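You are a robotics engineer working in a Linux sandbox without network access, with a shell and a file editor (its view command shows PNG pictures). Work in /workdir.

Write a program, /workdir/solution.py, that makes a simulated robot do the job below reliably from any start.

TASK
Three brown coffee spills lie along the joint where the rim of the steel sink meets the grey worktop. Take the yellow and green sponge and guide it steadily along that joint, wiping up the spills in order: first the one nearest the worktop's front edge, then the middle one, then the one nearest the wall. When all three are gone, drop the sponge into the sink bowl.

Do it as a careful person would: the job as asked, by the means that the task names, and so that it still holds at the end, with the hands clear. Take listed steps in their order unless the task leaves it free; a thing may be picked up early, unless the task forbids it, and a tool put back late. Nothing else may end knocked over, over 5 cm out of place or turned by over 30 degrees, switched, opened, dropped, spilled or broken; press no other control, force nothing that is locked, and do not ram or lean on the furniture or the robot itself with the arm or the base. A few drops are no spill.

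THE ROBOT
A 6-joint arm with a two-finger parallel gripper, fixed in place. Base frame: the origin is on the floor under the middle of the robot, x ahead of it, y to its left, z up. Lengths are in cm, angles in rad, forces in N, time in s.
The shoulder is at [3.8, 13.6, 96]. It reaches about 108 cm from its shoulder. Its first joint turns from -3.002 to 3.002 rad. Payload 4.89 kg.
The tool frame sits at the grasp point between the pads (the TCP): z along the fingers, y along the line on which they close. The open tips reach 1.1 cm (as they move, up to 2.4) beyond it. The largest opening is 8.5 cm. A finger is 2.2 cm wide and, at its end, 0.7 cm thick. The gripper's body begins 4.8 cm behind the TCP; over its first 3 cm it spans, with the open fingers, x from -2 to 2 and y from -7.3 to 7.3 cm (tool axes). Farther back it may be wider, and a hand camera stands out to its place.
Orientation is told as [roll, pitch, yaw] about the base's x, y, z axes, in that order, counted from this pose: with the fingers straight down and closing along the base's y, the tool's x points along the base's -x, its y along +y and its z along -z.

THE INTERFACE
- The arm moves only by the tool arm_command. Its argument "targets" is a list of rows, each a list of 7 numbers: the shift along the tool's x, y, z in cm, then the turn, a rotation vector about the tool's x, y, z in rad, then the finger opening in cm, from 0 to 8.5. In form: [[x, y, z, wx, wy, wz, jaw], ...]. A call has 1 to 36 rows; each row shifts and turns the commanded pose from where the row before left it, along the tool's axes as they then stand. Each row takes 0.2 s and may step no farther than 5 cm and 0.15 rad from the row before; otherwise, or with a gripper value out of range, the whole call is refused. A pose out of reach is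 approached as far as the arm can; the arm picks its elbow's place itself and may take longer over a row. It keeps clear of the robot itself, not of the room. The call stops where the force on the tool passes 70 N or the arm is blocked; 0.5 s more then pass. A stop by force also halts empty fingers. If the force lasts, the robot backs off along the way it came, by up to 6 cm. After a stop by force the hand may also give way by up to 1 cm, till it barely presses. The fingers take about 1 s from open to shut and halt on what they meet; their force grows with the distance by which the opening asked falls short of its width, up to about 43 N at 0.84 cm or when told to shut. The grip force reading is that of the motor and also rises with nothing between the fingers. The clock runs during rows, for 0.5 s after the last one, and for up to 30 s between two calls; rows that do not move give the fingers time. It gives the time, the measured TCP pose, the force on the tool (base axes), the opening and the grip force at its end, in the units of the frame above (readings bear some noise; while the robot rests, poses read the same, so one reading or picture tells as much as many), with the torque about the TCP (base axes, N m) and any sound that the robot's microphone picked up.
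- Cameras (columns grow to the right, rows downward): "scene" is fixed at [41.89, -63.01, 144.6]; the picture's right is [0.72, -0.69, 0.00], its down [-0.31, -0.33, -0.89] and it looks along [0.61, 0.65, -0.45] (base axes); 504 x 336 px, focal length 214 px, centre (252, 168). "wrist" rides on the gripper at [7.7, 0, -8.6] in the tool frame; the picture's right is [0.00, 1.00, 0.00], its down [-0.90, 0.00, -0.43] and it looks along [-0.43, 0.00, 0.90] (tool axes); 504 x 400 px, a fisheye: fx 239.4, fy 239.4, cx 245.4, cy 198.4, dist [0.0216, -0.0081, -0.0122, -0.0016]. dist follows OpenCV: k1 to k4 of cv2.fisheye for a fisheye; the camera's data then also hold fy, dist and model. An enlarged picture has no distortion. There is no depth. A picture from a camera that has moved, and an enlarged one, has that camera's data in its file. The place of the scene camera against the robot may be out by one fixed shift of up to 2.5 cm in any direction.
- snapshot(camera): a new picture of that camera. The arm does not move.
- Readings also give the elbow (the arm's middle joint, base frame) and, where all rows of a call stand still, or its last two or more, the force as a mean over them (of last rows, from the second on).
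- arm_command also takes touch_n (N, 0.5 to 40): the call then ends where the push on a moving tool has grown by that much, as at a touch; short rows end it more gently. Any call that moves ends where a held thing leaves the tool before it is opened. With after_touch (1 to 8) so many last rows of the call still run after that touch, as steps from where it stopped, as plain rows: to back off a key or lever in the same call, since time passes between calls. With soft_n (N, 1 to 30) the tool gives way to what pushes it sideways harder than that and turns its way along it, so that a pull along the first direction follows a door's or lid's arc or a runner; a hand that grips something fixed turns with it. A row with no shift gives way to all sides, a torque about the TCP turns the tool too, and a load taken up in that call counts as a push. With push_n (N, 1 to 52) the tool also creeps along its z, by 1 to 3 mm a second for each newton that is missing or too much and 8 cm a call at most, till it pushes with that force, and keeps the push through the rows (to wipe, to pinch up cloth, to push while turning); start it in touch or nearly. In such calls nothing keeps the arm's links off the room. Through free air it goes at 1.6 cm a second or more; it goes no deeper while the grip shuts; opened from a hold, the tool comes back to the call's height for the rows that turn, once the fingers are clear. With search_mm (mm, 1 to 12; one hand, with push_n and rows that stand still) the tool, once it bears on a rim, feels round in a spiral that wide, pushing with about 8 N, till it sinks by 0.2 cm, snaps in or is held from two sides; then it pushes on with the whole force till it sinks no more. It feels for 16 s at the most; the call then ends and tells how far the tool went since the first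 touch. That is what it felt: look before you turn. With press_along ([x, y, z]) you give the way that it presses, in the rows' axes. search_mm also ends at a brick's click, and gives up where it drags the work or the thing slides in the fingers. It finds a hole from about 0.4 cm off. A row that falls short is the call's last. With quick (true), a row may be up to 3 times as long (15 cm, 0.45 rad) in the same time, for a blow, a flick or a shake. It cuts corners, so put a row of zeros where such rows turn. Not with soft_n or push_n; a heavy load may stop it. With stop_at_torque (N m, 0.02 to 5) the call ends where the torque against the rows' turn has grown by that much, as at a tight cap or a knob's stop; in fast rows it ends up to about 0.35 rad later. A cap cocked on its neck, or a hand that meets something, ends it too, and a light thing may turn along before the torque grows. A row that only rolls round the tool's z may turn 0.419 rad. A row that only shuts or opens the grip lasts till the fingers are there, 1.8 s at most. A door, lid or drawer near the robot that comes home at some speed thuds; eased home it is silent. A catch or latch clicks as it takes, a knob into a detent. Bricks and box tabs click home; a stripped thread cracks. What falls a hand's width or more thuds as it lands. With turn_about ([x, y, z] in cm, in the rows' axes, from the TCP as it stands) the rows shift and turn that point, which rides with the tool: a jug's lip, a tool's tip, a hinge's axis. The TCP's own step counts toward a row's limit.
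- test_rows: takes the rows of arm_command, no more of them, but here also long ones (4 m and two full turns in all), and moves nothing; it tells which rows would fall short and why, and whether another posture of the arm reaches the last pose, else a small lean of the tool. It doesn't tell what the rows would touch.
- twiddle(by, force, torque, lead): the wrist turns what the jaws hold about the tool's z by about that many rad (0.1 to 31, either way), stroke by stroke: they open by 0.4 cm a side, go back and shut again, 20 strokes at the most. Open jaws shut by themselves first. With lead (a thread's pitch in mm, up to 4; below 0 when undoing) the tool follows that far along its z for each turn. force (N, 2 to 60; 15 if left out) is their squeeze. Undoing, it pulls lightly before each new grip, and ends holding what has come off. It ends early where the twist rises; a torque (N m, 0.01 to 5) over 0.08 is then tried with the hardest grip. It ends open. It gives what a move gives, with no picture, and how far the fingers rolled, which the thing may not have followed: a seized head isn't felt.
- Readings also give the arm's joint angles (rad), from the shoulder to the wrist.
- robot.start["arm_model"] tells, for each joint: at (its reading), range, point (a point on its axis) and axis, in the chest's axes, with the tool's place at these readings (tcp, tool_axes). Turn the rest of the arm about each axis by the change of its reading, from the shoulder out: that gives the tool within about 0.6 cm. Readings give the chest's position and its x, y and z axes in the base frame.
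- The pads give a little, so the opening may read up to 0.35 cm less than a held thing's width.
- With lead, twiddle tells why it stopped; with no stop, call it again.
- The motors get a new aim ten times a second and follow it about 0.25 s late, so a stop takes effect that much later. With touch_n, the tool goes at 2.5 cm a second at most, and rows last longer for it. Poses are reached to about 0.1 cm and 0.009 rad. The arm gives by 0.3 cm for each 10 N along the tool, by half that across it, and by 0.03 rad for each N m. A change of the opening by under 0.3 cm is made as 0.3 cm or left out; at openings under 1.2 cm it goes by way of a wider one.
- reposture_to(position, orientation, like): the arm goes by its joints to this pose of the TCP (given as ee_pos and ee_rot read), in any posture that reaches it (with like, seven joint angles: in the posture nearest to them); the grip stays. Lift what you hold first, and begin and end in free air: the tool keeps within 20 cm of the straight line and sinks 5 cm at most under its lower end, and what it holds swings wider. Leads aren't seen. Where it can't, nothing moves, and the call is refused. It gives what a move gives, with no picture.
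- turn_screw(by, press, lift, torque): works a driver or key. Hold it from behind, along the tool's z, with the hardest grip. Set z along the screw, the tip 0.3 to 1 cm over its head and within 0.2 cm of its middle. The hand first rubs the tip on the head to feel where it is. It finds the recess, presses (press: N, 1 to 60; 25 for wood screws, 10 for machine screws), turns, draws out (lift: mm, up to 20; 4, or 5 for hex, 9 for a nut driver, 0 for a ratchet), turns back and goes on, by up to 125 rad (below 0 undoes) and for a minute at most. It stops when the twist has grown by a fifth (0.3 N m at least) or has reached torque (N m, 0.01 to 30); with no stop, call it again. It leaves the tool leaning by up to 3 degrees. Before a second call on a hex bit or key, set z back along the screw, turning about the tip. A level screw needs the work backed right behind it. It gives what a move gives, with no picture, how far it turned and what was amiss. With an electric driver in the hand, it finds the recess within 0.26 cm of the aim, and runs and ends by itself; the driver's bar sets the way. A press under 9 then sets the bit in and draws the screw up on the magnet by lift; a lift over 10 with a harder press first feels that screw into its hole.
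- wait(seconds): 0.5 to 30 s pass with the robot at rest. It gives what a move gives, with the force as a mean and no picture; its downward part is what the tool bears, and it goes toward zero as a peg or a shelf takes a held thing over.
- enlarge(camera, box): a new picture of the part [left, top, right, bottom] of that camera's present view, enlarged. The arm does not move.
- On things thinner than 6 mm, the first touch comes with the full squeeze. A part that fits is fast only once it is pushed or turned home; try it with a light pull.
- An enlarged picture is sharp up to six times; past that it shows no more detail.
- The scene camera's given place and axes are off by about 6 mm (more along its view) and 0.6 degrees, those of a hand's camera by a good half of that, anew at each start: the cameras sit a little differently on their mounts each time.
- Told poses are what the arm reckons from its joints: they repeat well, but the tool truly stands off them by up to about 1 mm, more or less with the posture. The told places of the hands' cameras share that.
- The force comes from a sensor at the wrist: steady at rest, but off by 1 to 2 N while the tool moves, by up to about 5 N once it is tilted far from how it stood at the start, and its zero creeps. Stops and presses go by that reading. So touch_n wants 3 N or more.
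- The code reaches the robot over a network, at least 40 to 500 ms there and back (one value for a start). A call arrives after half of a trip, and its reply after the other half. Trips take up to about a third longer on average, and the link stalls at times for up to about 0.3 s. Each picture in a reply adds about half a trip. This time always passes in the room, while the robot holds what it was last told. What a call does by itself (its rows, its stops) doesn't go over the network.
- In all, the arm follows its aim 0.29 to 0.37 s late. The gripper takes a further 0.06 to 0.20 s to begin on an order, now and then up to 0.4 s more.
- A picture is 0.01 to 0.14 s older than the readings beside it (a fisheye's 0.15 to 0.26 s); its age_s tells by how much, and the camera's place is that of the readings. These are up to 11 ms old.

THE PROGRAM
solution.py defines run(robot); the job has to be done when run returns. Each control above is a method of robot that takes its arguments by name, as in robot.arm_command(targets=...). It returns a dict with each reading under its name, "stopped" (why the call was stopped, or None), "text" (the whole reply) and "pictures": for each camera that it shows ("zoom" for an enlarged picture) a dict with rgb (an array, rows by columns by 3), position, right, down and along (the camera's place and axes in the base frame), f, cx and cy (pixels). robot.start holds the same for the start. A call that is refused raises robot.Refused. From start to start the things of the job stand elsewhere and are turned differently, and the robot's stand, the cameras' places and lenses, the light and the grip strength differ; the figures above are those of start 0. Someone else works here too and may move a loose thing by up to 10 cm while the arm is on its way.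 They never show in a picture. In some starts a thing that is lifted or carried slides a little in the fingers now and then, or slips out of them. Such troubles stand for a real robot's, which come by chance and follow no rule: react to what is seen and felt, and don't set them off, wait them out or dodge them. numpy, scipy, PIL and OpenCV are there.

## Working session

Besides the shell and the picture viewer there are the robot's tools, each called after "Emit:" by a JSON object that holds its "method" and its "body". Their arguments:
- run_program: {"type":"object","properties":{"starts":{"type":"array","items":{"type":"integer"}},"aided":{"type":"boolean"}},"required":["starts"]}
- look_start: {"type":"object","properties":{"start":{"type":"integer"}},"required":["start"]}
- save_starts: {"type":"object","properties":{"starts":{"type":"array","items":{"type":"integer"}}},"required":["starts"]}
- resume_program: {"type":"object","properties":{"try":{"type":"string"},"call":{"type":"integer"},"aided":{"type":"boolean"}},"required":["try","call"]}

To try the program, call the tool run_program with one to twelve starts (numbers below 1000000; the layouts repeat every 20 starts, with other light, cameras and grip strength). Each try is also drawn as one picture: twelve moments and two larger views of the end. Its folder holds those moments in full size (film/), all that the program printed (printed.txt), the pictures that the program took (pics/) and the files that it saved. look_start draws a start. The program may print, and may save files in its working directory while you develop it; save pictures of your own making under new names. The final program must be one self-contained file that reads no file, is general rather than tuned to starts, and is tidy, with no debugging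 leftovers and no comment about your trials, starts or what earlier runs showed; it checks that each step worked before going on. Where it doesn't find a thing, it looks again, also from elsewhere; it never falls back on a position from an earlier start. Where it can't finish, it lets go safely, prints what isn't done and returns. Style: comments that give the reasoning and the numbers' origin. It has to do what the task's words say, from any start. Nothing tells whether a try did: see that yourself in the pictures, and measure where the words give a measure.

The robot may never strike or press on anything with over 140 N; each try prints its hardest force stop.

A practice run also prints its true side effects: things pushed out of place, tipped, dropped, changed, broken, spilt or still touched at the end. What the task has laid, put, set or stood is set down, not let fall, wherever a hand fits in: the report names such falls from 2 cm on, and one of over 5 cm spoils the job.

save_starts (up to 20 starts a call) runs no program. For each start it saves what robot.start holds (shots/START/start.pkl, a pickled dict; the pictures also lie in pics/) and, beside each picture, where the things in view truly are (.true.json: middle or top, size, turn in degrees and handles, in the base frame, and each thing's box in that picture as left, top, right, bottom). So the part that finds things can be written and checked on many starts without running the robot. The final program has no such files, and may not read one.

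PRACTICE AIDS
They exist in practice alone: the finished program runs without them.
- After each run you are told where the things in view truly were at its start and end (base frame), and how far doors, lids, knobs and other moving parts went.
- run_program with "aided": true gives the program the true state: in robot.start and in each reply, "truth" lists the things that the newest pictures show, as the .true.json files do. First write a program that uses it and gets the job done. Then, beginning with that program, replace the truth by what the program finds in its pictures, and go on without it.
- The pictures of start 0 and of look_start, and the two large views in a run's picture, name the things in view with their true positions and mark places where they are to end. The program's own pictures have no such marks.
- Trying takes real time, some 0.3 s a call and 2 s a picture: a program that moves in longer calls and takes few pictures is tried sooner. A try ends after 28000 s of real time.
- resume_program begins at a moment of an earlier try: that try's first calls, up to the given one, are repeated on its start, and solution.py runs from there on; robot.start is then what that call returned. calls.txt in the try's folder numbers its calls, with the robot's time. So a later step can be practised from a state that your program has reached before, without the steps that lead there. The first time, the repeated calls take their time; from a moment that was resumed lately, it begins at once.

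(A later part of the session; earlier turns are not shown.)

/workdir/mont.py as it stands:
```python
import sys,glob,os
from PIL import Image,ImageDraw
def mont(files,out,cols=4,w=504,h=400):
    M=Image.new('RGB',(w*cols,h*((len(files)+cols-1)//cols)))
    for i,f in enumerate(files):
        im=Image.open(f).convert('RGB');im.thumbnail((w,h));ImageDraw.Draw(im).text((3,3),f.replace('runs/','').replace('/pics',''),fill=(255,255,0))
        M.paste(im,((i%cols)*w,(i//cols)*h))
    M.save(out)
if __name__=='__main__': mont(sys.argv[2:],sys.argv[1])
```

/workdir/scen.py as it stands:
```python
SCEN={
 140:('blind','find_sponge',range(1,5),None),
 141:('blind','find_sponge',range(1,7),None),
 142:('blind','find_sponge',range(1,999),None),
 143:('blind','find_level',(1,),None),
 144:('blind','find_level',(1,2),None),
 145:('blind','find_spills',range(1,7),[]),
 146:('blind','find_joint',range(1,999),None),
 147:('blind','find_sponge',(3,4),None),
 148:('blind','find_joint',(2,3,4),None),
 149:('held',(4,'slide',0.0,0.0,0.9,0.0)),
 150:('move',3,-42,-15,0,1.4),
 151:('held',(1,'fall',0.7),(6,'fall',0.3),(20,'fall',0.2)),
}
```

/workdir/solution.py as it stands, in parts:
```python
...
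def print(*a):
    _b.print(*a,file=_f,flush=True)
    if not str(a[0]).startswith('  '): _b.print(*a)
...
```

Emit:
{"method": "run_program", "body": {"starts": [140,141,142,143,144,145,146,147,148,149,150,151], "aided": true}}

```text
start 140: the program ran to its end; ended at 90 s after 44 calls; force stops 0; side effects: none; picture: runs/011_start140/film.png
truly, at the start (base frame, cm): sponge middle [50.1, -15.3, 92.6]; sink bowl middle [93.8, 2.6, 75.2], turned -135.0 degrees
truly, at the end (base frame, cm): sponge middle [81.7, -1.3, 75.6]; sink bowl middle [93.8, 2.6, 75.2], turned -135.0 degrees; tap spout middle [104.8, -8.4, 118.2], turned to 0.0 degrees (shut 0.0, open 60.0); washing-up liquid middle [79.3, -39.2, 102.2], turned -147.0 degrees
truly, parts that move: tap spout turns from 0 (shut) to 60 (open) degrees: 0 at the start, 0 to 0 on the way, 0 at the end; tap lever turns from 0 (shut) to 40 (open) degrees: 0 at the start, 0 to 0 on the way, 0 at the end; right sink unit sink cupboard door turns from 0 (shut) to 94 (open) degrees: 0 at the start, 0 to 0 on the way, 0 at the end
scenario ('blind', 'find_sponge', range(1, 5), None)
Done: the three spills are wiped up and the sponge lies in the bowl.

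start 141: the program ran to its end; ended at 88 s after 48 calls; force stops 0; side effects: none; picture: runs/011_start141/film.png
truly, at the start (base frame, cm): sponge middle [52.0, -12.8, 92.6]; sink bowl middle [93.8, 2.6, 75.2], turned -135.0 degrees
truly, at the end (base frame, cm): sponge middle [80.7, -1.2, 75.6]; sink bowl middle [93.8, 2.6, 75.2], turned -135.0 degrees; tap spout middle [104.8, -8.4, 118.2], turned to 0.0 degrees (shut 0.0, open 60.0); washing-up liquid middle [79.3, -39.2, 102.2], turned -147.0 degrees
truly, parts that move: tap spout turns from 0 (shut) to 60 (open) degrees: 0 at the start, 0 to 0 on the way, 0 at the end; tap lever turns from 0 (shut) to 40 (open) degrees: 0 at the start, 0 to 0 on the way, 0 at the end
scenario ('blind', 'find_sponge', range(1, 7), None)
Done: the three spills are wiped up and the sponge lies in the bowl.

start 142: the program ran to its end; ended at 14 s after 11 calls; force stops 0; side effects: none; picture: runs/011_start142/film.png
truly, at the start (base frame, cm): sponge middle [54.3, -25.7, 92.6]; sink bowl middle [97.3, -8.0, 75.2], turned -135.0 degrees
truly, at the end (base frame, cm): sponge middle [54.3, -25.7, 92.6]; sink bowl middle [97.3, -8.0, 75.2], turned -135.0 degrees
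scenario ('blind', 'find_sponge', range(1, 999), None)
Stopping: the sponge is nowhere to be seen
Not done: spills are left, and the sponge has not been dropped in the bowl.

start 143: the program ran to its end; ended at 102 s after 44 calls; force stops 0; side effects: none; picture: runs/011_start143/film.png
truly, at the start (base frame, cm): sponge middle [57.4, -20.6, 92.6]; sink bowl middle [100.8, -4.4, 75.2], turned -135.0 degrees; dish brush middle [39.7, -36.4, 93.0], turned -147.0 degrees; dish rack middle [55.3, -63.3, 97.3], turned -147.0 degrees
truly, at the end (base frame, cm): sponge middle [89.5, -7.6, 75.6]; sink bowl middle [100.8, -4.4, 75.2], turned -135.0 degrees; tap spout middle [111.8, -15.4, 118.2], turned to 0.0 degrees (shut 0.0, open 60.0); washing-up liquid middle [86.4, -46.3, 102.2], turned -147.0 degrees
truly, parts that move: tap spout turns from 0 (shut) to 60 (open) degrees: 0 at the start, 0 to 0 on the way, 0 at the end; tap lever turns from 0 (shut) to 40 (open) degrees: 0 at the start, 0 to 0 on the way, 0 at the end; right sink unit sink cupboard door turns from 0 (shut) to 94 (open) degrees: 0 at the start, 0 to 0 on the way, 0 at the end
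scenario ('blind', 'find_level', (1,), None)
Done: the three spills are wiped up and the sponge lies in the bowl.

start 144: the program ran to its end; ended at 92 s after 48 calls; force stops 0; side effects: none; picture: runs/011_start144/film.png
truly, at the start (base frame, cm): sponge middle [57.1, -21.4, 92.6]; sink bowl middle [100.8, -4.4, 75.2], turned -135.0 degrees; dish brush middle [39.7, -36.4, 93.0], turned -147.0 degrees; dish rack middle [55.3, -63.3, 97.3], turned -147.0 degrees
truly, at the end (base frame, cm): sponge middle [88.3, -8.3, 75.6]; sink bowl middle [100.8, -4.4, 75.2], turned -135.0 degrees; tap spout middle [111.8, -15.4, 118.2], turned to 0.0 degrees (shut 0.0, open 60.0); washing-up liquid middle [86.4, -46.3, 102.2], turned -147.0 degrees
truly, parts that move: tap spout turns from 0 (shut) to 60 (open) degrees: 0 at the start, 0 to 0 on the way, 0 at the end; tap lever turns from 0 (shut) to 40 (open) degrees: 0 at the start, 0 to 0 on the way, 0 at the end; right sink unit sink cupboard door turns from 0 (shut) to 94 (open) degrees: 0 at the start, 0 to 0 on the way, 0 at the end
scenario ('blind', 'find_level', (1, 2), None)
Done: the three spills are wiped up and the sponge lies in the bowl.

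start 145: the program ran to its end; ended at 113 s after 52 calls; force stops 0; side effects: none; picture: runs/011_start145/film.png
truly, at the start (base frame, cm): sponge middle [52.5, -20.8, 92.6]; sink bowl middle [93.8, -4.4, 75.2], turned -135.0 degrees; dish brush middle [32.6, -36.4, 93.0], turned -147.0 degrees
truly, at the end (base frame, cm): sponge middle [82.1, -8.8, 75.6]; sink bowl middle [93.8, -4.4, 75.2], turned -135.0 degrees; tap spout middle [104.8, -15.4, 118.2], turned to 0.0 degrees (shut 0.0, open 60.0); washing-up liquid middle [79.3, -46.3, 102.2], turned -147.0 degrees
truly, parts that move: tap spout turns from 0 (shut) to 60 (open) degrees: 0 at the start, 0 to 0 on the way, 0 at the end; tap lever turns from 0 (shut) to 40 (open) degrees: 0 at the start, 0 to 0 on the way, 0 at the end
scenario ('blind', 'find_spills', range(1, 7), [])
Done: the three spills are wiped up and the sponge lies in the bowl.

start 146: the program ran to its end; ended at 43 s after 33 calls; force stops 0; side effects: none; picture: runs/011_start146/film.png
truly, at the start (base frame, cm): sponge middle [51.8, -20.8, 92.6]; sink bowl middle [93.8, -4.4, 75.2], turned -135.0 degrees; dish brush middle [32.6, -36.4, 93.0], turned -147.0 degrees; washing-up liquid middle [79.3, -46.3, 102.2], turned -147.0 degrees
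truly, at the end (base frame, cm): sponge middle [51.8, -20.8, 92.6]; sink bowl middle [93.8, -4.4, 75.2], turned -135.0 degrees; washing-up liquid middle [79.3, -46.3, 102.2], turned -147.0 degrees; tap spout middle [104.8, -15.4, 118.2], turned to 0.0 degrees (shut 0.0, open 60.0)
truly, parts that move: tap spout turns from 0 (shut) to 60 (open) degrees: 0 at the start, 0 to 0 on the way, 0 at the end; tap lever turns from 0 (shut) to 40 (open) degrees: 0 at the start, 0 to 0 on the way, 0 at the end
scenario ('blind', 'find_joint', range(1, 999), None)
Stopping: the spills and the sink's rim were not found
Not done: spills are left, and the sponge has not been dropped in the bowl.

start 147: the program ran to its end; ended at 88 s after 47 calls; force stops 0; side effects: none; picture: runs/011_start147/film.png
truly, at the start (base frame, cm): sponge middle [44.6, -20.1, 92.6]; sink bowl middle [86.7, -4.4, 75.2], turned -135.0 degrees; dish brush middle [25.6, -36.4, 93.0], turned -147.0 degrees; dish rack middle [41.1, -63.3, 97.3], turned -147.0 degrees
truly, at the end (base frame, cm): sponge middle [74.1, -9.2, 75.6]; sink bowl middle [86.7, -4.4, 75.2], turned -135.0 degrees; tap spout middle [97.7, -15.4, 118.2], turned to 0.0 degrees (shut 0.0, open 60.0); washing-up liquid middle [72.2, -46.3, 102.2], turned -147.0 degrees
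truly, parts that move: tap spout turns from 0 (shut) to 60 (open) degrees: 0 at the start, 0 to 0 on the way, 0 at the end; tap lever turns from 0 (shut) to 40 (open) degrees: 0 at the start, 0 to 0 on the way, 0 at the end
scenario ('blind', 'find_sponge', (3, 4), None)
Done: the three spills are wiped up and the sponge lies in the bowl.

start 148: the program ran to its end; ended at 97 s after 44 calls; force stops 0; side effects: none; picture: runs/011_start148/film.png
truly, at the start (base frame, cm): sponge middle [55.2, -19.7, 92.6]; sink bowl middle [97.3, -0.9, 75.2], turned -135.0 degrees
truly, at the end (base frame, cm): sponge middle [85.7, -3.2, 75.6]; sink bowl middle [97.3, -0.9, 75.2], turned -135.0 degrees; tap spout middle [108.3, -11.9, 118.2], turned to 0.0 degrees (shut 0.0, open 60.0); washing-up liquid middle [82.8, -42.8, 102.2], turned -147.0 degrees
truly, parts that move: tap spout turns from 0 (shut) to 60 (open) degrees: 0 at the start, 0 to 0 on the way, 0 at the end; tap lever turns from 0 (shut) to 40 (open) degrees: 0 at the start, 0 to 0 on the way, 0 at the end
scenario ('blind', 'find_joint', (2, 3, 4), None)
Done: the three spills are wiped up and the sponge lies in the bowl.

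start 149: the program ran to its end; ended at 139 s after 63 calls; force stops 0; side effects: none; picture: runs/011_start149/film.png
truly, at the start (base frame, cm): sponge middle [49.2, -19.6, 92.6]; sink bowl middle [90.2, -0.9, 75.2], turned -135.0 degrees
truly, at the end (base frame, cm): sponge middle [79.4, -4.3, 75.6]; sink bowl middle [90.2, -0.9, 75.2], turned -135.0 degrees; tap spout middle [101.2, -11.9, 118.2], turned to 0.0 degrees (shut 0.0, open 60.0); washing-up liquid middle [75.8, -42.7, 102.2], turned -147.0 degrees
truly, parts that move: tap spout turns from 0 (shut) to 60 (open) degrees: 0 at the start, 0 to 0 on the way, 0 at the end; tap lever turns from 0 (shut) to 40 (open) degrees: 0 at the start, 0 to 0 on the way, 0 at the end; right sink unit sink cupboard door turns from 0 (shut) to 94 (open) degrees: 0 at the start, 0 to 0 on the way, 0 at the end
scenario ('held', (4, 'slide', 0.0, 0.0, 0.9, 0.0))
INJECT slide at [-38.9  -6.4  10.3]
The sponge slipped.
Done: the three spills are wiped up and the sponge lies in the bowl.

start 150: the program ran to its end; ended at 118 s after 55 calls; force stops 0; side effects: washing up liquid was pushed out of place; picture: runs/011_start150/film.png
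truly, at the start (base frame, cm): sponge middle [46.5, -25.6, 92.6]; sink bowl middle [90.2, -8.0, 75.2], turned -135.0 degrees
truly, at the end (base frame, cm): sponge middle [78.2, -12.6, 75.6]; sink bowl middle [90.2, -8.0, 75.2], turned -135.0 degrees; tap spout middle [101.2, -19.0, 118.2], turned to 0.0 degrees (shut 0.0, open 60.0)
truly, parts that move: tap spout turns from 0 (shut) to 60 (open) degrees: 0 at the start, 0 to 0 on the way, 0 at the end; tap lever turns from 0 (shut) to 40 (open) degrees: 0 at the start, 0 to 0 on the way, 0 at the end; right sink unit sink cupboard door turns from 0 (shut) to 94 (open) degrees: 0 at the start, 0 to 0 on the way, 0 at the end
scenario ('move', 3, -42, -15, 0, 1.4)
INJECT moved to -42 -15 0
Done: the three spills are wiped up and the sponge lies in the bowl.

start 151: the program ran to its end; ended at 143 s after 69 calls; force stops 0; side effects: none; picture: runs/011_start151/film.png
truly, at the start (base frame, cm): sponge middle [45.2, -22.3, 92.6]; sink bowl middle [86.7, -4.5, 75.2], turned -135.0 degrees
truly, at the end (base frame, cm): sponge middle [74.0, -8.5, 75.6]; sink bowl middle [86.7, -4.5, 75.2], turned -135.0 degrees; tap spout middle [97.7, -15.5, 118.2], turned to 0.0 degrees (shut 0.0, open 60.0); washing-up liquid middle [72.2, -46.3, 102.2], turned -147.0 degrees
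truly, parts that move: tap spout turns from 0 (shut) to 60 (open) degrees: 0 at the start, 0 to 0 on the way, 0 at the end; tap lever turns from 0 (shut) to 40 (open) degrees: 0 at the start, 0 to 0 on the way, 0 at the end
scenario ('held', (1, 'fall', 0.7), (6, 'fall', 0.3), (20, 'fall', 0.2))
INJECT fall at [-42.1 -16.3   9.2]
The sponge slipped.
INJECT fall at [-32.5 -23.2   5.4]
The sponge slipped.
Done: the three spills are wiped up and the sponge lies in the bowl.
```

View /workdir/runs/011_start150/film.png

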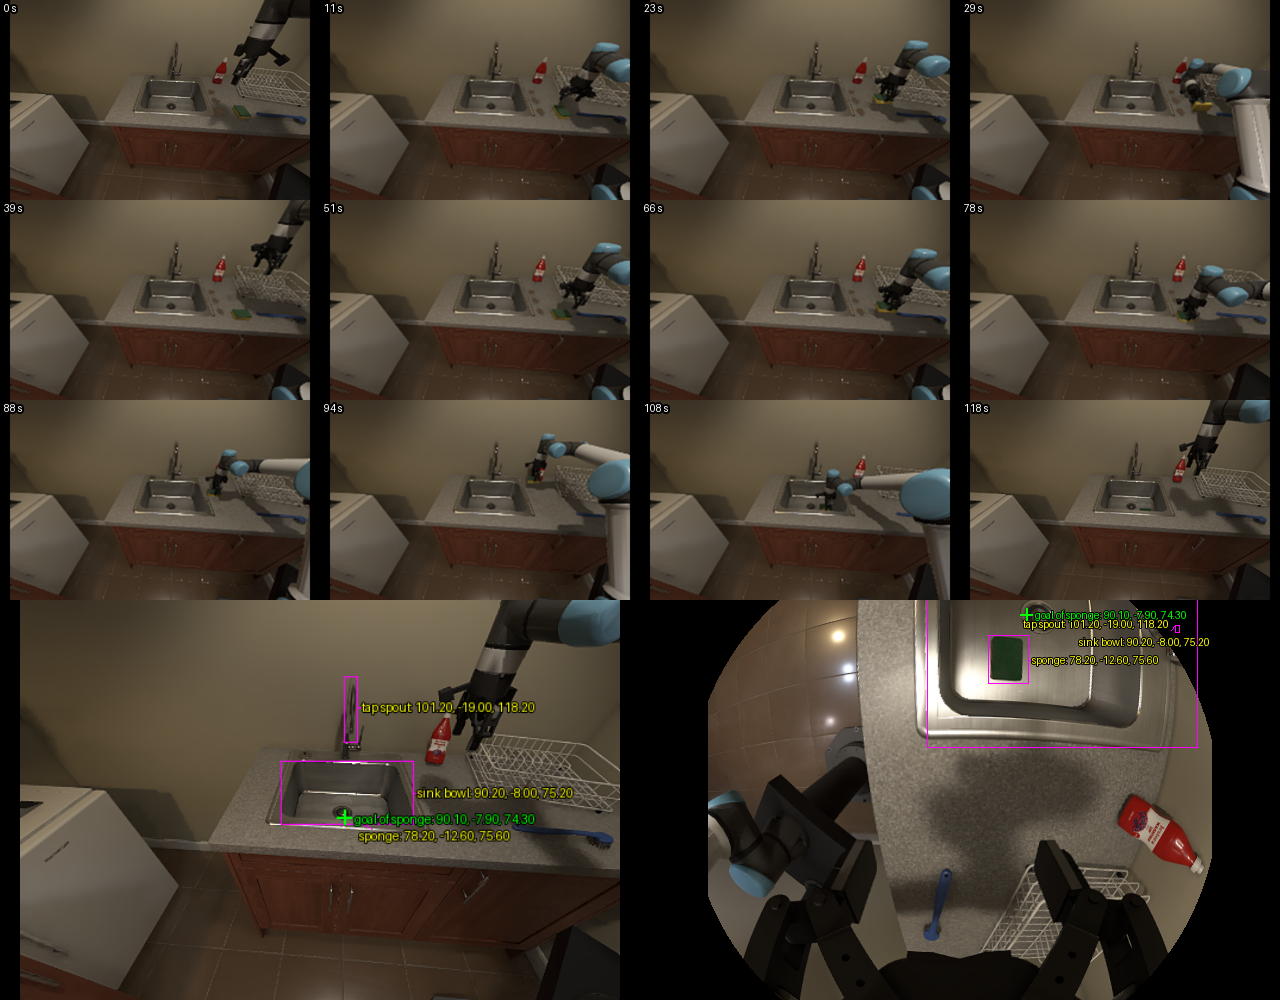

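```bash
cd /workdir && sed -E 's/([0-9]\.[0-9]{2})[0-9]+/\1/g' runs/011_start150/log.txt | cut -c1-130 | head -50; python mont.py /tmp/m.png $(ls runs/011_start150/pics/*_wrist.png | sed -n '4,11p')
```

```text
scenario ('move', 3, -42, -15, 0, 1.4)
      t 2.8 [47.08, -32.96, 118.98] yaw -0.47 F [0.3, 0.1, -0.1] gap 8.52 0.1 None []
      true sponge [-43.3 -18.5   1.6] top 94.2
      t 5.1 [54.35, -18.58, 119.06] yaw -0.46 F [0.3, -0.4, 0.0] gap 8.52 0.0 None []
      true sponge [-43.3 -18.5   1.6] top 94.2
      t 7.0 [54.35, -18.59, 120.28] yaw -0.46 F [-0.1, 0.3, -0.4] gap 8.52 0.0 None []
      t 8.7 [63.67, -25.53, 120.32] yaw -0.78 F [0.0, -0.1, -0.1] gap 8.52 0.1 None []
      true sponge [-43.3 -18.5   1.6] top 94.2
   tilted [ 49.85 -27.09  97.02] None
INJECT moved to -42 -15 0
      t 47.1 [46.84, -25.49, 103.2] yaw -0.74 F [0.0, -0.4, 0.5] gap 8.52 0.0 None []
      true sponge [-42.1 -20.8   1.6] top 94.2
   hover Sponge(centre=array([ 45.84, -23.1 ,  94.5 ]), axis=array([0.72, 0.69, 0.  ]), length=9.28, width=6.40)
      t 51.1 [45.85, -23.09, 103.33] yaw -2.37 F [0.4, -0.5, -0.2] gap 8.52 0.1 None []
      true sponge [-42.1 -20.8   1.6] top 94.2
   hover Sponge(centre=array([ 45.8 , -23.17,  94.5 ]), axis=array([0.72, 0.69, 0.  ]), length=9.33, width=6.27)
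      t 55.6 [45.7, -23.15, 94.52] yaw -2.37 F [0.4, -0.2, 0.5] gap 8.52 0.2 None []
      t 60.1 [45.68, -23.17, 92.1] yaw -2.37 F [-0.1, -0.5, 0.6] gap 8.52 0.0 stopped in row 19: the force on the tool changed by 
   felt 91.0 91.3
      t 61.4 [45.75, -23.19, 94.24] yaw -2.37 F [0.4, -0.8, -0.6] gap 8.52 0.1 None []
      true sponge [-42.1 -20.8   1.6] top 94.2
   between Sponge(centre=array([ 45.87, -23.17,  94.5 ]), axis=array([0.71, 0.71, 0.  ]), length=9.26, width=6.22)
      t 64.2 [45.76, -23.23, 94.42] yaw -2.37 F [-0.2, -0.2, 3.6] gap 5.0 5.7 None []
      t 65.9 [45.76, -23.23, 101.15] yaw -2.37 F [0.3, -0.6, -0.7] gap 4.96 5.0 None []
      t 68.3 [58.25, -30.99, 101.2] yaw -2.36 F [-0.5, -0.5, -0.1] gap 4.96 4.8 None []
      true sponge [-38.7  -6.4   8. ] top 100.8
   spills [(-4.2, 4.3, 2.5), (-4.2, 15.7, 2.8), (-4.0, 26.3, 3.5)] [ 55.79 -11.75  91.3 ] [ 0.7  -0.71  0.  ]
      t 69.9 [58.18, -30.89, 101.3] yaw -2.36 F [-0.4, -0.4, -0.3] gap 4.96 4.5 None []
      true sponge [-38.8  -6.4   8.1] top 100.9
   left [(-4.2, 4.3), (-4.2, 15.7), (-4.0, 26.3)]
   held 5.03 0.01 8.9 5.7
      t 72.8 [51.2, -14.29, 97.39] yaw -2.37 F [0.2, 0.0, -0.4] gap 4.96 4.4 None []
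      t 75.2 [51.21, -14.31, 94.58] yaw -2.37 F [-0.2, -0.3, 2.3] gap 4.96 5.5 stopped in row 8: the force on the tool changed by 
      t 77.9 [51.22, -14.31, 94.25] yaw -2.37 F [-0.4, -0.1, 5.4] gap 5.0 6.1 None []
   pressed -0.04 [-0.4, -0.1, 5.4]
      true sponge [-31.9 -23.1   1.6] top 94.2
   held 4.81 0.01 9.4 6.2
      t 83.2 [60.35, -23.34, 94.05] yaw -2.37 F [-3.3, 2.7, 6.3] gap 5.0 6.5 None []
      true sponge [-31.9 -10.5   1.6] top 94.3
   held 4.69 0.0 9.7 6.4
   rest None -0.25 [-3.3, 2.7, 6.3]
      t 88.2 [68.77, -31.63, 94.04] yaw -2.37 F [-3.2, 2.9, 6.2] gap 5.0 7.2 None []
      true sponge [-31.8   1.3   1.6] top 94.3
   held 4.67 0.0 9.8 6.4
   rest None -0.25 [-3.2, 2.9, 6.2]
      t 92.1 [75.05, -37.88, 94.06] yaw -2.37 F [-3.3, 2.5, 6.0] gap 5.0 6.1 None []
      t 93.8 [75.18, -37.88, 100.97] yaw -2.37 F [0.1, -0.5, -0.5] gap 4.96 4.4 None []
      t 96.6 [58.1, -31.01, 101.29] yaw -2.36 F [0.3, 0.0, -1.0] gap 4.96 4.6 None []
      true sponge [-38.9  -6.4   8.1] top 100.9
   left []
```

View /tmp/m.png

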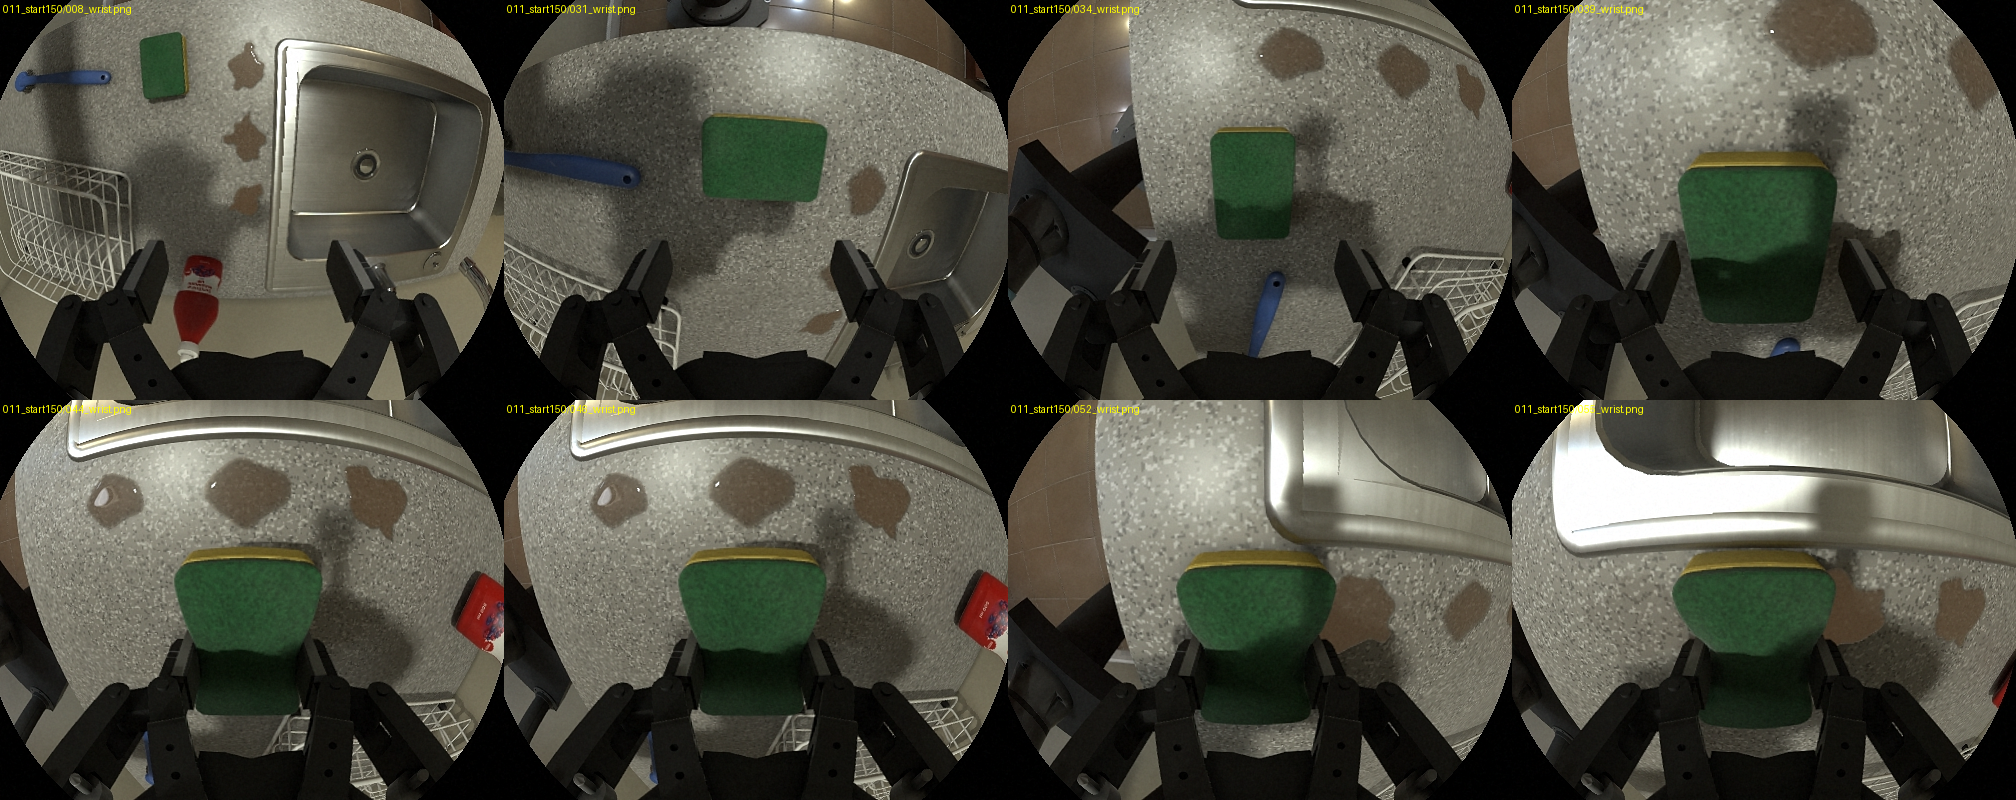

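```bash
cd /workdir && grep -v '# DEV' main.py > solution.py && python - <<'E'
import ast,re
s=open('solution.py').read();t=ast.parse(s)
names=[n.id for n in ast.walk(t) if isinstance(n,ast.Name) and isinstance(n.ctx,ast.Load)]+[n.attr for n in ast.walk(t) if isinstance(n,ast.Attribute)]
defs=[n.name for n in ast.walk(t) if isinstance(n,(ast.FunctionDef,ast.ClassDef))]+[n.id for n in ast.walk(t) if isinstance(n,ast.Name) and isinstance(n.ctx,ast.Store)]
print('unused',sorted({d for d in defs if d not in names}))
print([l for l in s.split('\n') if len(l)>100 or re.search(r'truth|open\(|DEV|INJECT',l)])
E
md5sum solution.py
```

```text
unused ['_', '__init__', 'run']
[]
eb5b8a66302687956b2240bf073c617f  solution.py
```

Emit:
{"method": "run_program", "body": {"starts": [4200,5301,6402,7503,8604,9705,10806,11907,13008,14109]}}

```text
start 4200: the program ran to its end; ended at 77 s after 39 calls; force stops 0; side effects: none; picture: runs/012_start4200/film.png
truly, at the start (base frame, cm): sponge middle [50.1, -15.3, 92.6]; sink bowl middle [93.8, 2.6, 75.2], turned -135.0 degrees; dish brush middle [32.6, -29.3, 93.0], turned -147.0 degrees; dish rack middle [48.2, -56.2, 97.3], turned -147.0 degrees
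truly, at the end (base frame, cm): sponge middle [81.2, -0.9, 75.6]; sink bowl middle [93.8, 2.6, 75.2], turned -135.0 degrees; tap spout middle [104.8, -8.4, 118.2], turned to 0.0 degrees (shut 0.0, open 60.0); washing-up liquid middle [79.3, -39.2, 102.2], turned -147.0 degrees
truly, parts that move: tap spout turns from 0 (shut) to 60 (open) degrees: 0 at the start, 0 to 0 on the way, 0 at the end; tap lever turns from 0 (shut) to 40 (open) degrees: 0 at the start, 0 to 0 on the way, 0 at the end; right sink unit sink cupboard door turns from 0 (shut) to 94 (open) degrees: 0 at the start, 0 to 0 on the way, 0 at the end
Done: the three spills are wiped up and the sponge lies in the bowl.

start 5301: the program ran to its end; ended at 81 s after 39 calls; force stops 0; side effects: none; picture: runs/012_start5301/film.png
truly, at the start (base frame, cm): sponge middle [52.0, -12.9, 92.6]; sink bowl middle [93.8, 2.6, 75.2], turned -135.0 degrees; dish brush middle [32.6, -29.3, 93.0], turned -147.0 degrees
truly, at the end (base frame, cm): sponge middle [81.0, -1.2, 75.6]; sink bowl middle [93.8, 2.6, 75.2], turned -135.0 degrees; tap spout middle [104.8, -8.4, 118.2], turned to 0.0 degrees (shut 0.0, open 60.0); washing-up liquid middle [79.3, -39.2, 102.2], turned -147.0 degrees
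truly, parts that move: tap spout turns from 0 (shut) to 60 (open) degrees: 0 at the start, 0 to 0 on the way, 0 at the end; tap lever turns from 0 (shut) to 40 (open) degrees: 0 at the start, 0 to 0 on the way, 0 at the end; right sink unit sink cupboard door turns from 0 (shut) to 94 (open) degrees: 0 at the start, 0 to 0 on the way, 0 at the end
Done: the three spills are wiped up and the sponge lies in the bowl.

start 6402: the program ran to its end; ended at 85 s after 39 calls; force stops 0; side effects: none; picture: runs/012_start6402/film.png
truly, at the start (base frame, cm): sponge middle [54.3, -25.7, 92.6]; sink bowl middle [97.3, -8.0, 75.2], turned -135.0 degrees; dish brush middle [36.2, -39.9, 93.0], turned -147.0 degrees; dish rack middle [51.7, -66.8, 97.3], turned -147.0 degrees
truly, at the end (base frame, cm): sponge middle [84.8, -12.4, 75.6]; sink bowl middle [97.3, -8.0, 75.2], turned -135.0 degrees; tap spout middle [108.3, -19.0, 118.2], turned to 0.0 degrees (shut 0.0, open 60.0); washing-up liquid middle [82.8, -49.8, 102.2], turned -147.0 degrees
truly, parts that move: tap spout turns from 0 (shut) to 60 (open) degrees: 0 at the start, 0 to 0 on the way, 0 at the end; tap lever turns from 0 (shut) to 40 (open) degrees: 0 at the start, 0 to 0 on the way, 0 at the end; right sink unit sink cupboard door turns from 0 (shut) to 94 (open) degrees: 0 at the start, 0 to 0 on the way, 0 at the end
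Done: the three spills are wiped up and the sponge lies in the bowl.

start 7503: the program ran to its end; ended at 83 s after 40 calls; force stops 0; side effects: none; picture: runs/012_start7503/film.png
truly, at the start (base frame, cm): sponge middle [57.4, -20.6, 92.6]; sink bowl middle [100.8, -4.4, 75.2], turned -135.0 degrees; dish brush middle [39.7, -36.4, 93.0], turned -147.0 degrees
truly, at the end (base frame, cm): sponge middle [88.5, -9.1, 75.6]; sink bowl middle [100.8, -4.4, 75.2], turned -135.0 degrees; tap spout middle [111.8, -15.4, 118.2], turned to 0.0 degrees (shut 0.0, open 60.0); washing-up liquid middle [86.4, -46.3, 102.2], turned -147.0 degrees
truly, parts that move: tap spout turns from 0 (shut) to 60 (open) degrees: 0 at the start, 0 to 0 on the way, 0 at the end; tap lever turns from 0 (shut) to 40 (open) degrees: 0 at the start, 0 to 0 on the way, 0 at the end; right sink unit sink cupboard door turns from 0 (shut) to 94 (open) degrees: 0 at the start, 0 to 0 on the way, 0 at the end
Done: the three spills are wiped up and the sponge lies in the bowl.

start 8604: the program ran to its end; ended at 81 s after 40 calls; force stops 0; side effects: none; picture: runs/012_start8604/film.png
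truly, at the start (base frame, cm): sponge middle [57.1, -21.4, 92.6]; sink bowl middle [100.8, -4.5, 75.2], turned -135.0 degrees; dish brush middle [39.7, -36.4, 93.0], turned -147.0 degrees
truly, at the end (base frame, cm): sponge middle [89.9, -7.5, 75.6]; sink bowl middle [100.8, -4.5, 75.2], turned -135.0 degrees; tap spout middle [111.8, -15.5, 118.2], turned to 0.0 degrees (shut 0.0, open 60.0); washing-up liquid middle [86.4, -46.3, 102.2], turned -147.0 degrees
truly, parts that move: tap spout turns from 0 (shut) to 60 (open) degrees: 0 at the start, 0 to 0 on the way, 0 at the end; tap lever turns from 0 (shut) to 40 (open) degrees: 0 at the start, 0 to 0 on the way, 0 at the end; right sink unit sink cupboard door turns from 0 (shut) to 94 (open) degrees: 0 at the start, 0 to 0 on the way, 0 at the end
Done: the three spills are wiped up and the sponge lies in the bowl.

start 9705: the program ran to its end; ended at 79 s after 39 calls; force stops 0; side effects: none; picture: runs/012_start9705/film.png
truly, at the start (base frame, cm): sponge middle [52.5, -20.9, 92.6]; sink bowl middle [93.8, -4.5, 75.2], turned -135.0 degrees
truly, at the end (base frame, cm): sponge middle [82.1, -8.0, 75.6]; sink bowl middle [93.8, -4.5, 75.2], turned -135.0 degrees; tap spout middle [104.8, -15.5, 118.2], turned to 0.0 degrees (shut 0.0, open 60.0); washing-up liquid middle [79.3, -46.3, 102.2], turned -147.0 degrees
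truly, parts that move: tap spout turns from 0 (shut) to 60 (open) degrees: 0 at the start, 0 to 0 on the way, 0 at the end; tap lever turns from 0 (shut) to 40 (open) degrees: 0 at the start, 0 to 0 on the way, 0 at the end
Done: the three spills are wiped up and the sponge lies in the bowl.

start 10806: the program ran to its end; ended at 96 s after 40 calls; force stops 0; side effects: none; picture: runs/012_start10806/film.png
truly, at the start (base frame, cm): sponge middle [51.8, -20.8, 92.6]; sink bowl middle [93.8, -4.4, 75.2], turned -135.0 degrees; dish brush middle [32.6, -36.4, 93.0], turned -147.0 degrees; washing-up liquid middle [79.3, -46.3, 102.2], turned -147.0 degrees; dish rack middle [48.2, -63.3, 97.3], turned -147.0 degrees
truly, at the end (base frame, cm): sponge middle [82.3, -6.8, 75.6]; sink bowl middle [93.8, -4.4, 75.2], turned -135.0 degrees; tap spout middle [104.8, -15.4, 118.2], turned to 0.0 degrees (shut 0.0, open 60.0); washing-up liquid middle [79.3, -46.3, 102.2], turned -147.0 degrees
truly, parts that move: tap spout turns from 0 (shut) to 60 (open) degrees: 0 at the start, 0 to 0 on the way, 0 at the end; tap lever turns from 0 (shut) to 40 (open) degrees: 0 at the start, 0 to 0 on the way, 0 at the end; right sink unit sink cupboard door turns from 0 (shut) to 94 (open) degrees: 0 at the start, 0 to 0 on the way, 0 at the end
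Done: the three spills are wiped up and the sponge lies in the bowl.

start 11907: the program ran to its end; ended at 81 s after 41 calls; force stops 0; side effects: none; picture: runs/012_start11907/film.png
truly, at the start (base frame, cm): sponge middle [44.6, -20.1, 92.6]; sink bowl middle [86.7, -4.4, 75.2], turned -135.0 degrees; washing-up liquid middle [72.2, -46.3, 102.2], turned -147.0 degrees
truly, at the end (base frame, cm): sponge middle [74.2, -8.7, 75.6]; sink bowl middle [86.7, -4.4, 75.2], turned -135.0 degrees; tap spout middle [97.7, -15.4, 118.2], turned to 0.0 degrees (shut 0.0, open 60.0); washing-up liquid middle [72.2, -46.3, 102.2], turned -147.0 degrees
truly, parts that move: tap spout turns from 0 (shut) to 60 (open) degrees: 0 at the start, 0 to 0 on the way, 0 at the end; tap lever turns from 0 (shut) to 40 (open) degrees: 0 at the start, 0 to 0 on the way, 0 at the end
Done: the three spills are wiped up and the sponge lies in the bowl.

start 13008: the program ran to its end; ended at 81 s after 40 calls; force stops 0; side effects: none; picture: runs/012_start13008/film.png
truly, at the start (base frame, cm): sponge middle [55.2, -19.7, 92.6]; sink bowl middle [97.3, -0.9, 75.2], turned -135.0 degrees; dish brush middle [36.2, -32.9, 93.0], turned -147.0 degrees; washing-up liquid middle [82.8, -42.7, 102.2], turned -147.0 degrees
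truly, at the end (base frame, cm): sponge middle [85.3, -5.1, 75.6]; sink bowl middle [97.3, -0.9, 75.2], turned -135.0 degrees; tap spout middle [108.3, -11.9, 118.2], turned to 0.0 degrees (shut 0.0, open 60.0); washing-up liquid middle [82.8, -42.7, 102.2], turned -147.0 degrees
truly, parts that move: tap spout turns from 0 (shut) to 60 (open) degrees: 0 at the start, 0 to 0 on the way, 0 at the end; tap lever turns from 0 (shut) to 40 (open) degrees: 0 at the start, 0 to 0 on the way, 0 at the end; right sink unit sink cupboard door turns from 0 (shut) to 94 (open) degrees: 0 at the start, 0 to 0 on the way, 0 at the end
Done: the three spills are wiped up and the sponge lies in the bowl.

start 14109: the program ran to its end; ended at 88 s after 40 calls; force stops 0; side effects: none; picture: runs/012_start14109/film.png
truly, at the start (base frame, cm): sponge middle [49.1, -19.6, 92.6]; sink bowl middle [90.2, -0.9, 75.2], turned -135.0 degrees; dish brush middle [29.1, -32.9, 93.0], turned -147.0 degrees; dish rack middle [44.6, -59.7, 97.3], turned -147.0 degrees
truly, at the end (base frame, cm): sponge middle [78.9, -4.1, 75.6]; sink bowl middle [90.2, -0.9, 75.2], turned -135.0 degrees; tap spout middle [101.2, -11.9, 118.2], turned to 0.0 degrees (shut 0.0, open 60.0); washing-up liquid middle [75.7, -42.8, 102.2], turned -147.0 degrees
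truly, parts that move: tap spout turns from 0 (shut) to 60 (open) degrees: 0 at the start, 0 to 0 on the way, 0 at the end; tap lever turns from 0 (shut) to 40 (open) degrees: 0 at the start, 0 to 0 on the way, 0 at the end; right sink unit sink cupboard door turns from 0 (shut) to 94 (open) degrees: 0 at the start, 0 to 0 on the way, 0 at the end
Done: the three spills are wiped up and the sponge lies in the bowl.
```

Emit:
{"method": "run_program", "body": {"starts": [215210,316311,417412,518513,619614,720715,821816,922917,23018,124119]}}

```text
start 215210: the program ran to its end; ended at 84 s after 40 calls; force stops 0; side effects: none; picture: runs/013_start215210/film.png
truly, at the start (base frame, cm): sponge middle [46.5, -25.6, 92.6]; sink bowl middle [90.2, -8.0, 75.2], turned -135.0 degrees; dish brush middle [29.1, -39.9, 93.0], turned -147.0 degrees; dish rack middle [44.7, -66.8, 97.3], turned -147.0 degrees; washing-up liquid middle [75.8, -49.8, 102.2], turned -147.0 degrees
truly, at the end (base frame, cm): sponge middle [79.2, -12.5, 75.6]; sink bowl middle [90.2, -8.0, 75.2], turned -135.0 degrees; tap spout middle [101.2, -19.0, 118.2], turned to 0.0 degrees (shut 0.0, open 60.0); washing-up liquid middle [75.8, -49.8, 102.2], turned -147.0 degrees
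truly, parts that move: tap spout turns from 0 (shut) to 60 (open) degrees: 0 at the start, 0 to 0 on the way, 0 at the end; tap lever turns from 0 (shut) to 40 (open) degrees: 0 at the start, 0 to 0 on the way, 0 at the end; right sink unit sink cupboard door turns from 0 (shut) to 94 (open) degrees: 0 at the start, 0 to 0 on the way, 0 at the end
Done: the three spills are wiped up and the sponge lies in the bowl.

start 316311: the program ran to its end; ended at 85 s after 40 calls; force stops 0; side effects: none; picture: runs/013_start316311/film.png
truly, at the start (base frame, cm): sponge middle [45.2, -22.3, 92.6]; sink bowl middle [86.7, -4.4, 75.2], turned -135.0 degrees; dish brush middle [25.6, -36.4, 93.0], turned -147.0 degrees; dish rack middle [41.1, -63.3, 97.3], turned -147.0 degrees; washing-up liquid middle [72.2, -46.3, 102.2], turned -147.0 degrees
truly, at the end (base frame, cm): sponge middle [74.7, -8.0, 75.6]; sink bowl middle [86.7, -4.4, 75.2], turned -135.0 degrees; tap spout middle [97.7, -15.4, 118.2], turned to 0.0 degrees (shut 0.0, open 60.0); washing-up liquid middle [72.2, -46.3, 102.2], turned -147.0 degrees
truly, parts that move: tap spout turns from 0 (shut) to 60 (open) degrees: 0 at the start, 0 to 0 on the way, 0 at the end; tap lever turns from 0 (shut) to 40 (open) degrees: 0 at the start, 0 to 0 on the way, 0 at the end; right sink unit sink cupboard door turns from 0 (shut) to 94 (open) degrees: 0 at the start, 0 to 0 on the way, 0 at the end
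Done: the three spills are wiped up and the sponge lies in the bowl.

start 417412: the program ran to its end; ended at 95 s after 40 calls; force stops 0; side effects: none; picture: runs/013_start417412/film.png
truly, at the start (base frame, cm): sponge middle [50.8, -28.4, 92.6]; sink bowl middle [93.8, -11.5, 75.2], turned -135.0 degrees; dish brush middle [32.6, -43.5, 93.0], turned -147.0 degrees; dish rack middle [48.2, -70.3, 97.3], turned -147.0 degrees; washing-up liquid middle [79.3, -53.3, 102.2], turned -147.0 degrees
truly, at the end (base frame, cm): sponge middle [82.4, -14.7, 75.6]; sink bowl middle [93.8, -11.5, 75.2], turned -135.0 degrees; tap spout middle [104.8, -22.5, 118.2], turned to 0.0 degrees (shut 0.0, open 60.0); washing-up liquid middle [79.3, -53.3, 102.2], turned -147.0 degrees
truly, parts that move: tap spout turns from 0 (shut) to 60 (open) degrees: 0 at the start, 0 to 0 on the way, 0 at the end; tap lever turns from 0 (shut) to 40 (open) degrees: 0 at the start, 0 to 0 on the way, 0 at the end; right sink unit sink cupboard door turns from 0 (shut) to 94 (open) degrees: 0 at the start, 0 to 0 on the way, 0 at the end
Done: the three spills are wiped up and the sponge lies in the bowl.

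start 518513: the program ran to its end; ended at 94 s after 41 calls; force stops 0; side effects: none; picture: runs/013_start518513/film.png
truly, at the start (base frame, cm): sponge middle [56.2, -18.7, 92.6]; sink bowl middle [97.3, -0.9, 75.2], turned -135.0 degrees
truly, at the end (base frame, cm): sponge middle [84.5, -5.3, 75.6]; sink bowl middle [97.3, -0.9, 75.2], turned -135.0 degrees; tap spout middle [108.3, -11.9, 118.2], turned to 0.0 degrees (shut 0.0, open 60.0); washing-up liquid middle [82.8, -42.8, 102.2], turned -147.0 degrees
truly, parts that move: tap spout turns from 0 (shut) to 60 (open) degrees: 0 at the start, 0 to 0 on the way, 0 at the end; tap lever turns from 0 (shut) to 40 (open) degrees: 0 at the start, 0 to 0 on the way, 0 at the end
Done: the three spills are wiped up and the sponge lies in the bowl.

start 619614: the program ran to its end; ended at 80 s after 39 calls; force stops 0; side effects: none; picture: runs/013_start619614/film.png
truly, at the start (base frame, cm): sponge middle [51.3, -23.4, 92.6]; sink bowl middle [93.8, -4.5, 75.2], turned -135.0 degrees
truly, at the end (base frame, cm): sponge middle [82.5, -7.8, 75.6]; sink bowl middle [93.8, -4.5, 75.2], turned -135.0 degrees; tap spout middle [104.8, -15.5, 118.2], turned to 0.0 degrees (shut 0.0, open 60.0); washing-up liquid middle [79.3, -46.3, 102.2], turned -147.0 degrees
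truly, parts that move: tap spout turns from 0 (shut) to 60 (open) degrees: 0 at the start, 0 to 0 on the way, 0 at the end; tap lever turns from 0 (shut) to 40 (open) degrees: 0 at the start, 0 to 0 on the way, 0 at the end
Done: the three spills are wiped up and the sponge lies in the bowl.

start 720715: the program ran to its end; ended at 79 s after 39 calls; force stops 0; side effects: none; picture: runs/013_start720715/film.png
truly, at the start (base frame, cm): sponge middle [55.4, -16.2, 92.6]; sink bowl middle [97.3, -0.9, 75.2], turned -135.0 degrees
truly, at the end (base frame, cm): sponge middle [86.4, -4.3, 75.6]; sink bowl middle [97.3, -0.9, 75.2], turned -135.0 degrees; tap spout middle [108.3, -11.9, 118.2], turned to 0.0 degrees (shut 0.0, open 60.0); washing-up liquid middle [82.8, -42.7, 102.2], turned -147.0 degrees
truly, parts that move: tap spout turns from 0 (shut) to 60 (open) degrees: 0 at the start, 0 to 0 on the way, 0 at the end; tap lever turns from 0 (shut) to 40 (open) degrees: 0 at the start, 0 to 0 on the way, 0 at the end; right sink unit sink cupboard door turns from 0 (shut) to 94 (open) degrees: 0 at the start, 0 to 0 on the way, 0 at the end
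Done: the three spills are wiped up and the sponge lies in the bowl.

start 821816: the program ran to its end; ended at 81 s after 39 calls; force stops 0; side effects: none; picture: runs/013_start821816/film.png
truly, at the start (base frame, cm): sponge middle [51.3, -23.1, 92.6]; sink bowl middle [93.8, -4.4, 75.2], turned -135.0 degrees; dish brush middle [32.6, -36.4, 93.0], turned -147.0 degrees
truly, at the end (base frame, cm): sponge middle [82.9, -8.1, 75.6]; sink bowl middle [93.8, -4.4, 75.2], turned -135.0 degrees; tap spout middle [104.8, -15.4, 118.2], turned to 0.0 degrees (shut 0.0, open 60.0); washing-up liquid middle [79.3, -46.3, 102.2], turned -147.0 degrees
truly, parts that move: tap spout turns from 0 (shut) to 60 (open) degrees: 0 at the start, 0 to 0 on the way, 0 at the end; tap lever turns from 0 (shut) to 40 (open) degrees: 0 at the start, 0 to 0 on the way, 0 at the end; right sink unit sink cupboard door turns from 0 (shut) to 94 (open) degrees: 0 at the start, 0 to 0 on the way, 0 at the end
Done: the three spills are wiped up and the sponge lies in the bowl.

start 922917: the program ran to its end; ended at 92 s after 42 calls; force stops 0; side effects: none; picture: runs/013_start922917/film.png
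truly, at the start (base frame, cm): sponge middle [50.3, -22.7, 92.6]; sink bowl middle [93.8, -4.4, 75.2], turned -135.0 degrees
truly, at the end (base frame, cm): sponge middle [83.3, -7.9, 75.6]; sink bowl middle [93.8, -4.4, 75.2], turned -135.0 degrees; tap spout middle [104.8, -15.4, 118.2], turned to 0.0 degrees (shut 0.0, open 60.0); washing-up liquid middle [79.3, -46.3, 102.2], turned -147.0 degrees
truly, parts that move: tap spout turns from 0 (shut) to 60 (open) degrees: 0 at the start, 0 to 0 on the way, 0 at the end; tap lever turns from 0 (shut) to 40 (open) degrees: 0 at the start, 0 to 0 on the way, 0 at the end
Done: the three spills are wiped up and the sponge lies in the bowl.

start 23018: the program ran to its end; ended at 78 s after 40 calls; force stops 0; side effects: none; picture: runs/013_start23018/film.png
truly, at the start (base frame, cm): sponge middle [48.0, -25.7, 92.6]; sink bowl middle [90.2, -8.0, 75.2], turned -135.0 degrees; dish brush middle [29.1, -39.9, 93.0], turned -147.0 degrees; dish rack middle [44.7, -66.8, 97.3], turned -147.0 degrees
truly, at the end (base frame, cm): sponge middle [78.5, -11.1, 75.6]; sink bowl middle [90.2, -8.0, 75.2], turned -135.0 degrees; tap spout middle [101.2, -19.0, 118.2], turned to 0.0 degrees (shut 0.0, open 60.0); washing-up liquid middle [75.8, -49.8, 102.2], turned -147.0 degrees
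truly, parts that move: tap spout turns from 0 (shut) to 60 (open) degrees: 0 at the start, 0 to 0 on the way, 0 at the end; tap lever turns from 0 (shut) to 40 (open) degrees: 0 at the start, 0 to 0 on the way, 0 at the end; right sink unit sink cupboard door turns from 0 (shut) to 94 (open) degrees: 0 at the start, 0 to 0 on the way, 0 at the end
Done: the three spills are wiped up and the sponge lies in the bowl.

start 124119: the program ran to its end; ended at 81 s after 39 calls; force stops 0; side effects: none; picture: runs/013_start124119/film.png
truly, at the start (base frame, cm): sponge middle [50.2, -22.3, 92.6]; sink bowl middle [93.8, -4.5, 75.2], turned -135.0 degrees
truly, at the end (base frame, cm): sponge middle [81.3, -8.2, 75.6]; sink bowl middle [93.8, -4.5, 75.2], turned -135.0 degrees; tap spout middle [104.8, -15.5, 118.2], turned to 0.0 degrees (shut 0.0, open 60.0); washing-up liquid middle [79.3, -46.3, 102.2], turned -147.0 degrees
truly, parts that move: tap spout turns from 0 (shut) to 60 (open) degrees: 0 at the start, 0 to 0 on the way, 0 at the end; tap lever turns from 0 (shut) to 40 (open) degrees: 0 at the start, 0 to 0 on the way, 0 at the end
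Done: the three spills are wiped up and the sponge lies in the bowl.
```

```bash
cd /workdir && cat > chk.py <<'E'
import glob,sys
from PIL import Image,ImageDraw
ds=sorted(glob.glob(sys.argv[1]))
W,H=400,170
M=Image.new('RGB',(W*5,H*len(ds)))
for r,d in enumerate(ds):
    p=sorted(glob.glob(d+'/pics/*_wrist.png'))
    for c,(k,box) in enumerate([(-6,(0,0,504,214)),(-4,(0,90,504,304)),(-3,(0,90,504,304)),(-2,(0,0,504,214)),(-1,(0,20,504,234))]):
        im=Image.open(p[k]).convert('RGB').crop(box).resize((W,H),Image.LANCZOS)
        if c==0: ImageDraw.Draw(im).text((3,3),d.split('_')[-1],fill=(255,255,0))
        M.paste(im,(c*W,r*H))
M.save(sys.argv[2])
E
python chk.py 'runs/012_*' /tmp/a.png; python chk.py 'runs/013_*' /tmp/b.png; md5sum solution.py runs/012_start4200/solution.py runs/013_start23018/solution.py
```

```text
eb5b8a66302687956b2240bf073c617f  solution.py
eb5b8a66302687956b2240bf073c617f  runs/012_start4200/solution.py
eb5b8a66302687956b2240bf073c617f  runs/013_start23018/solution.py
```

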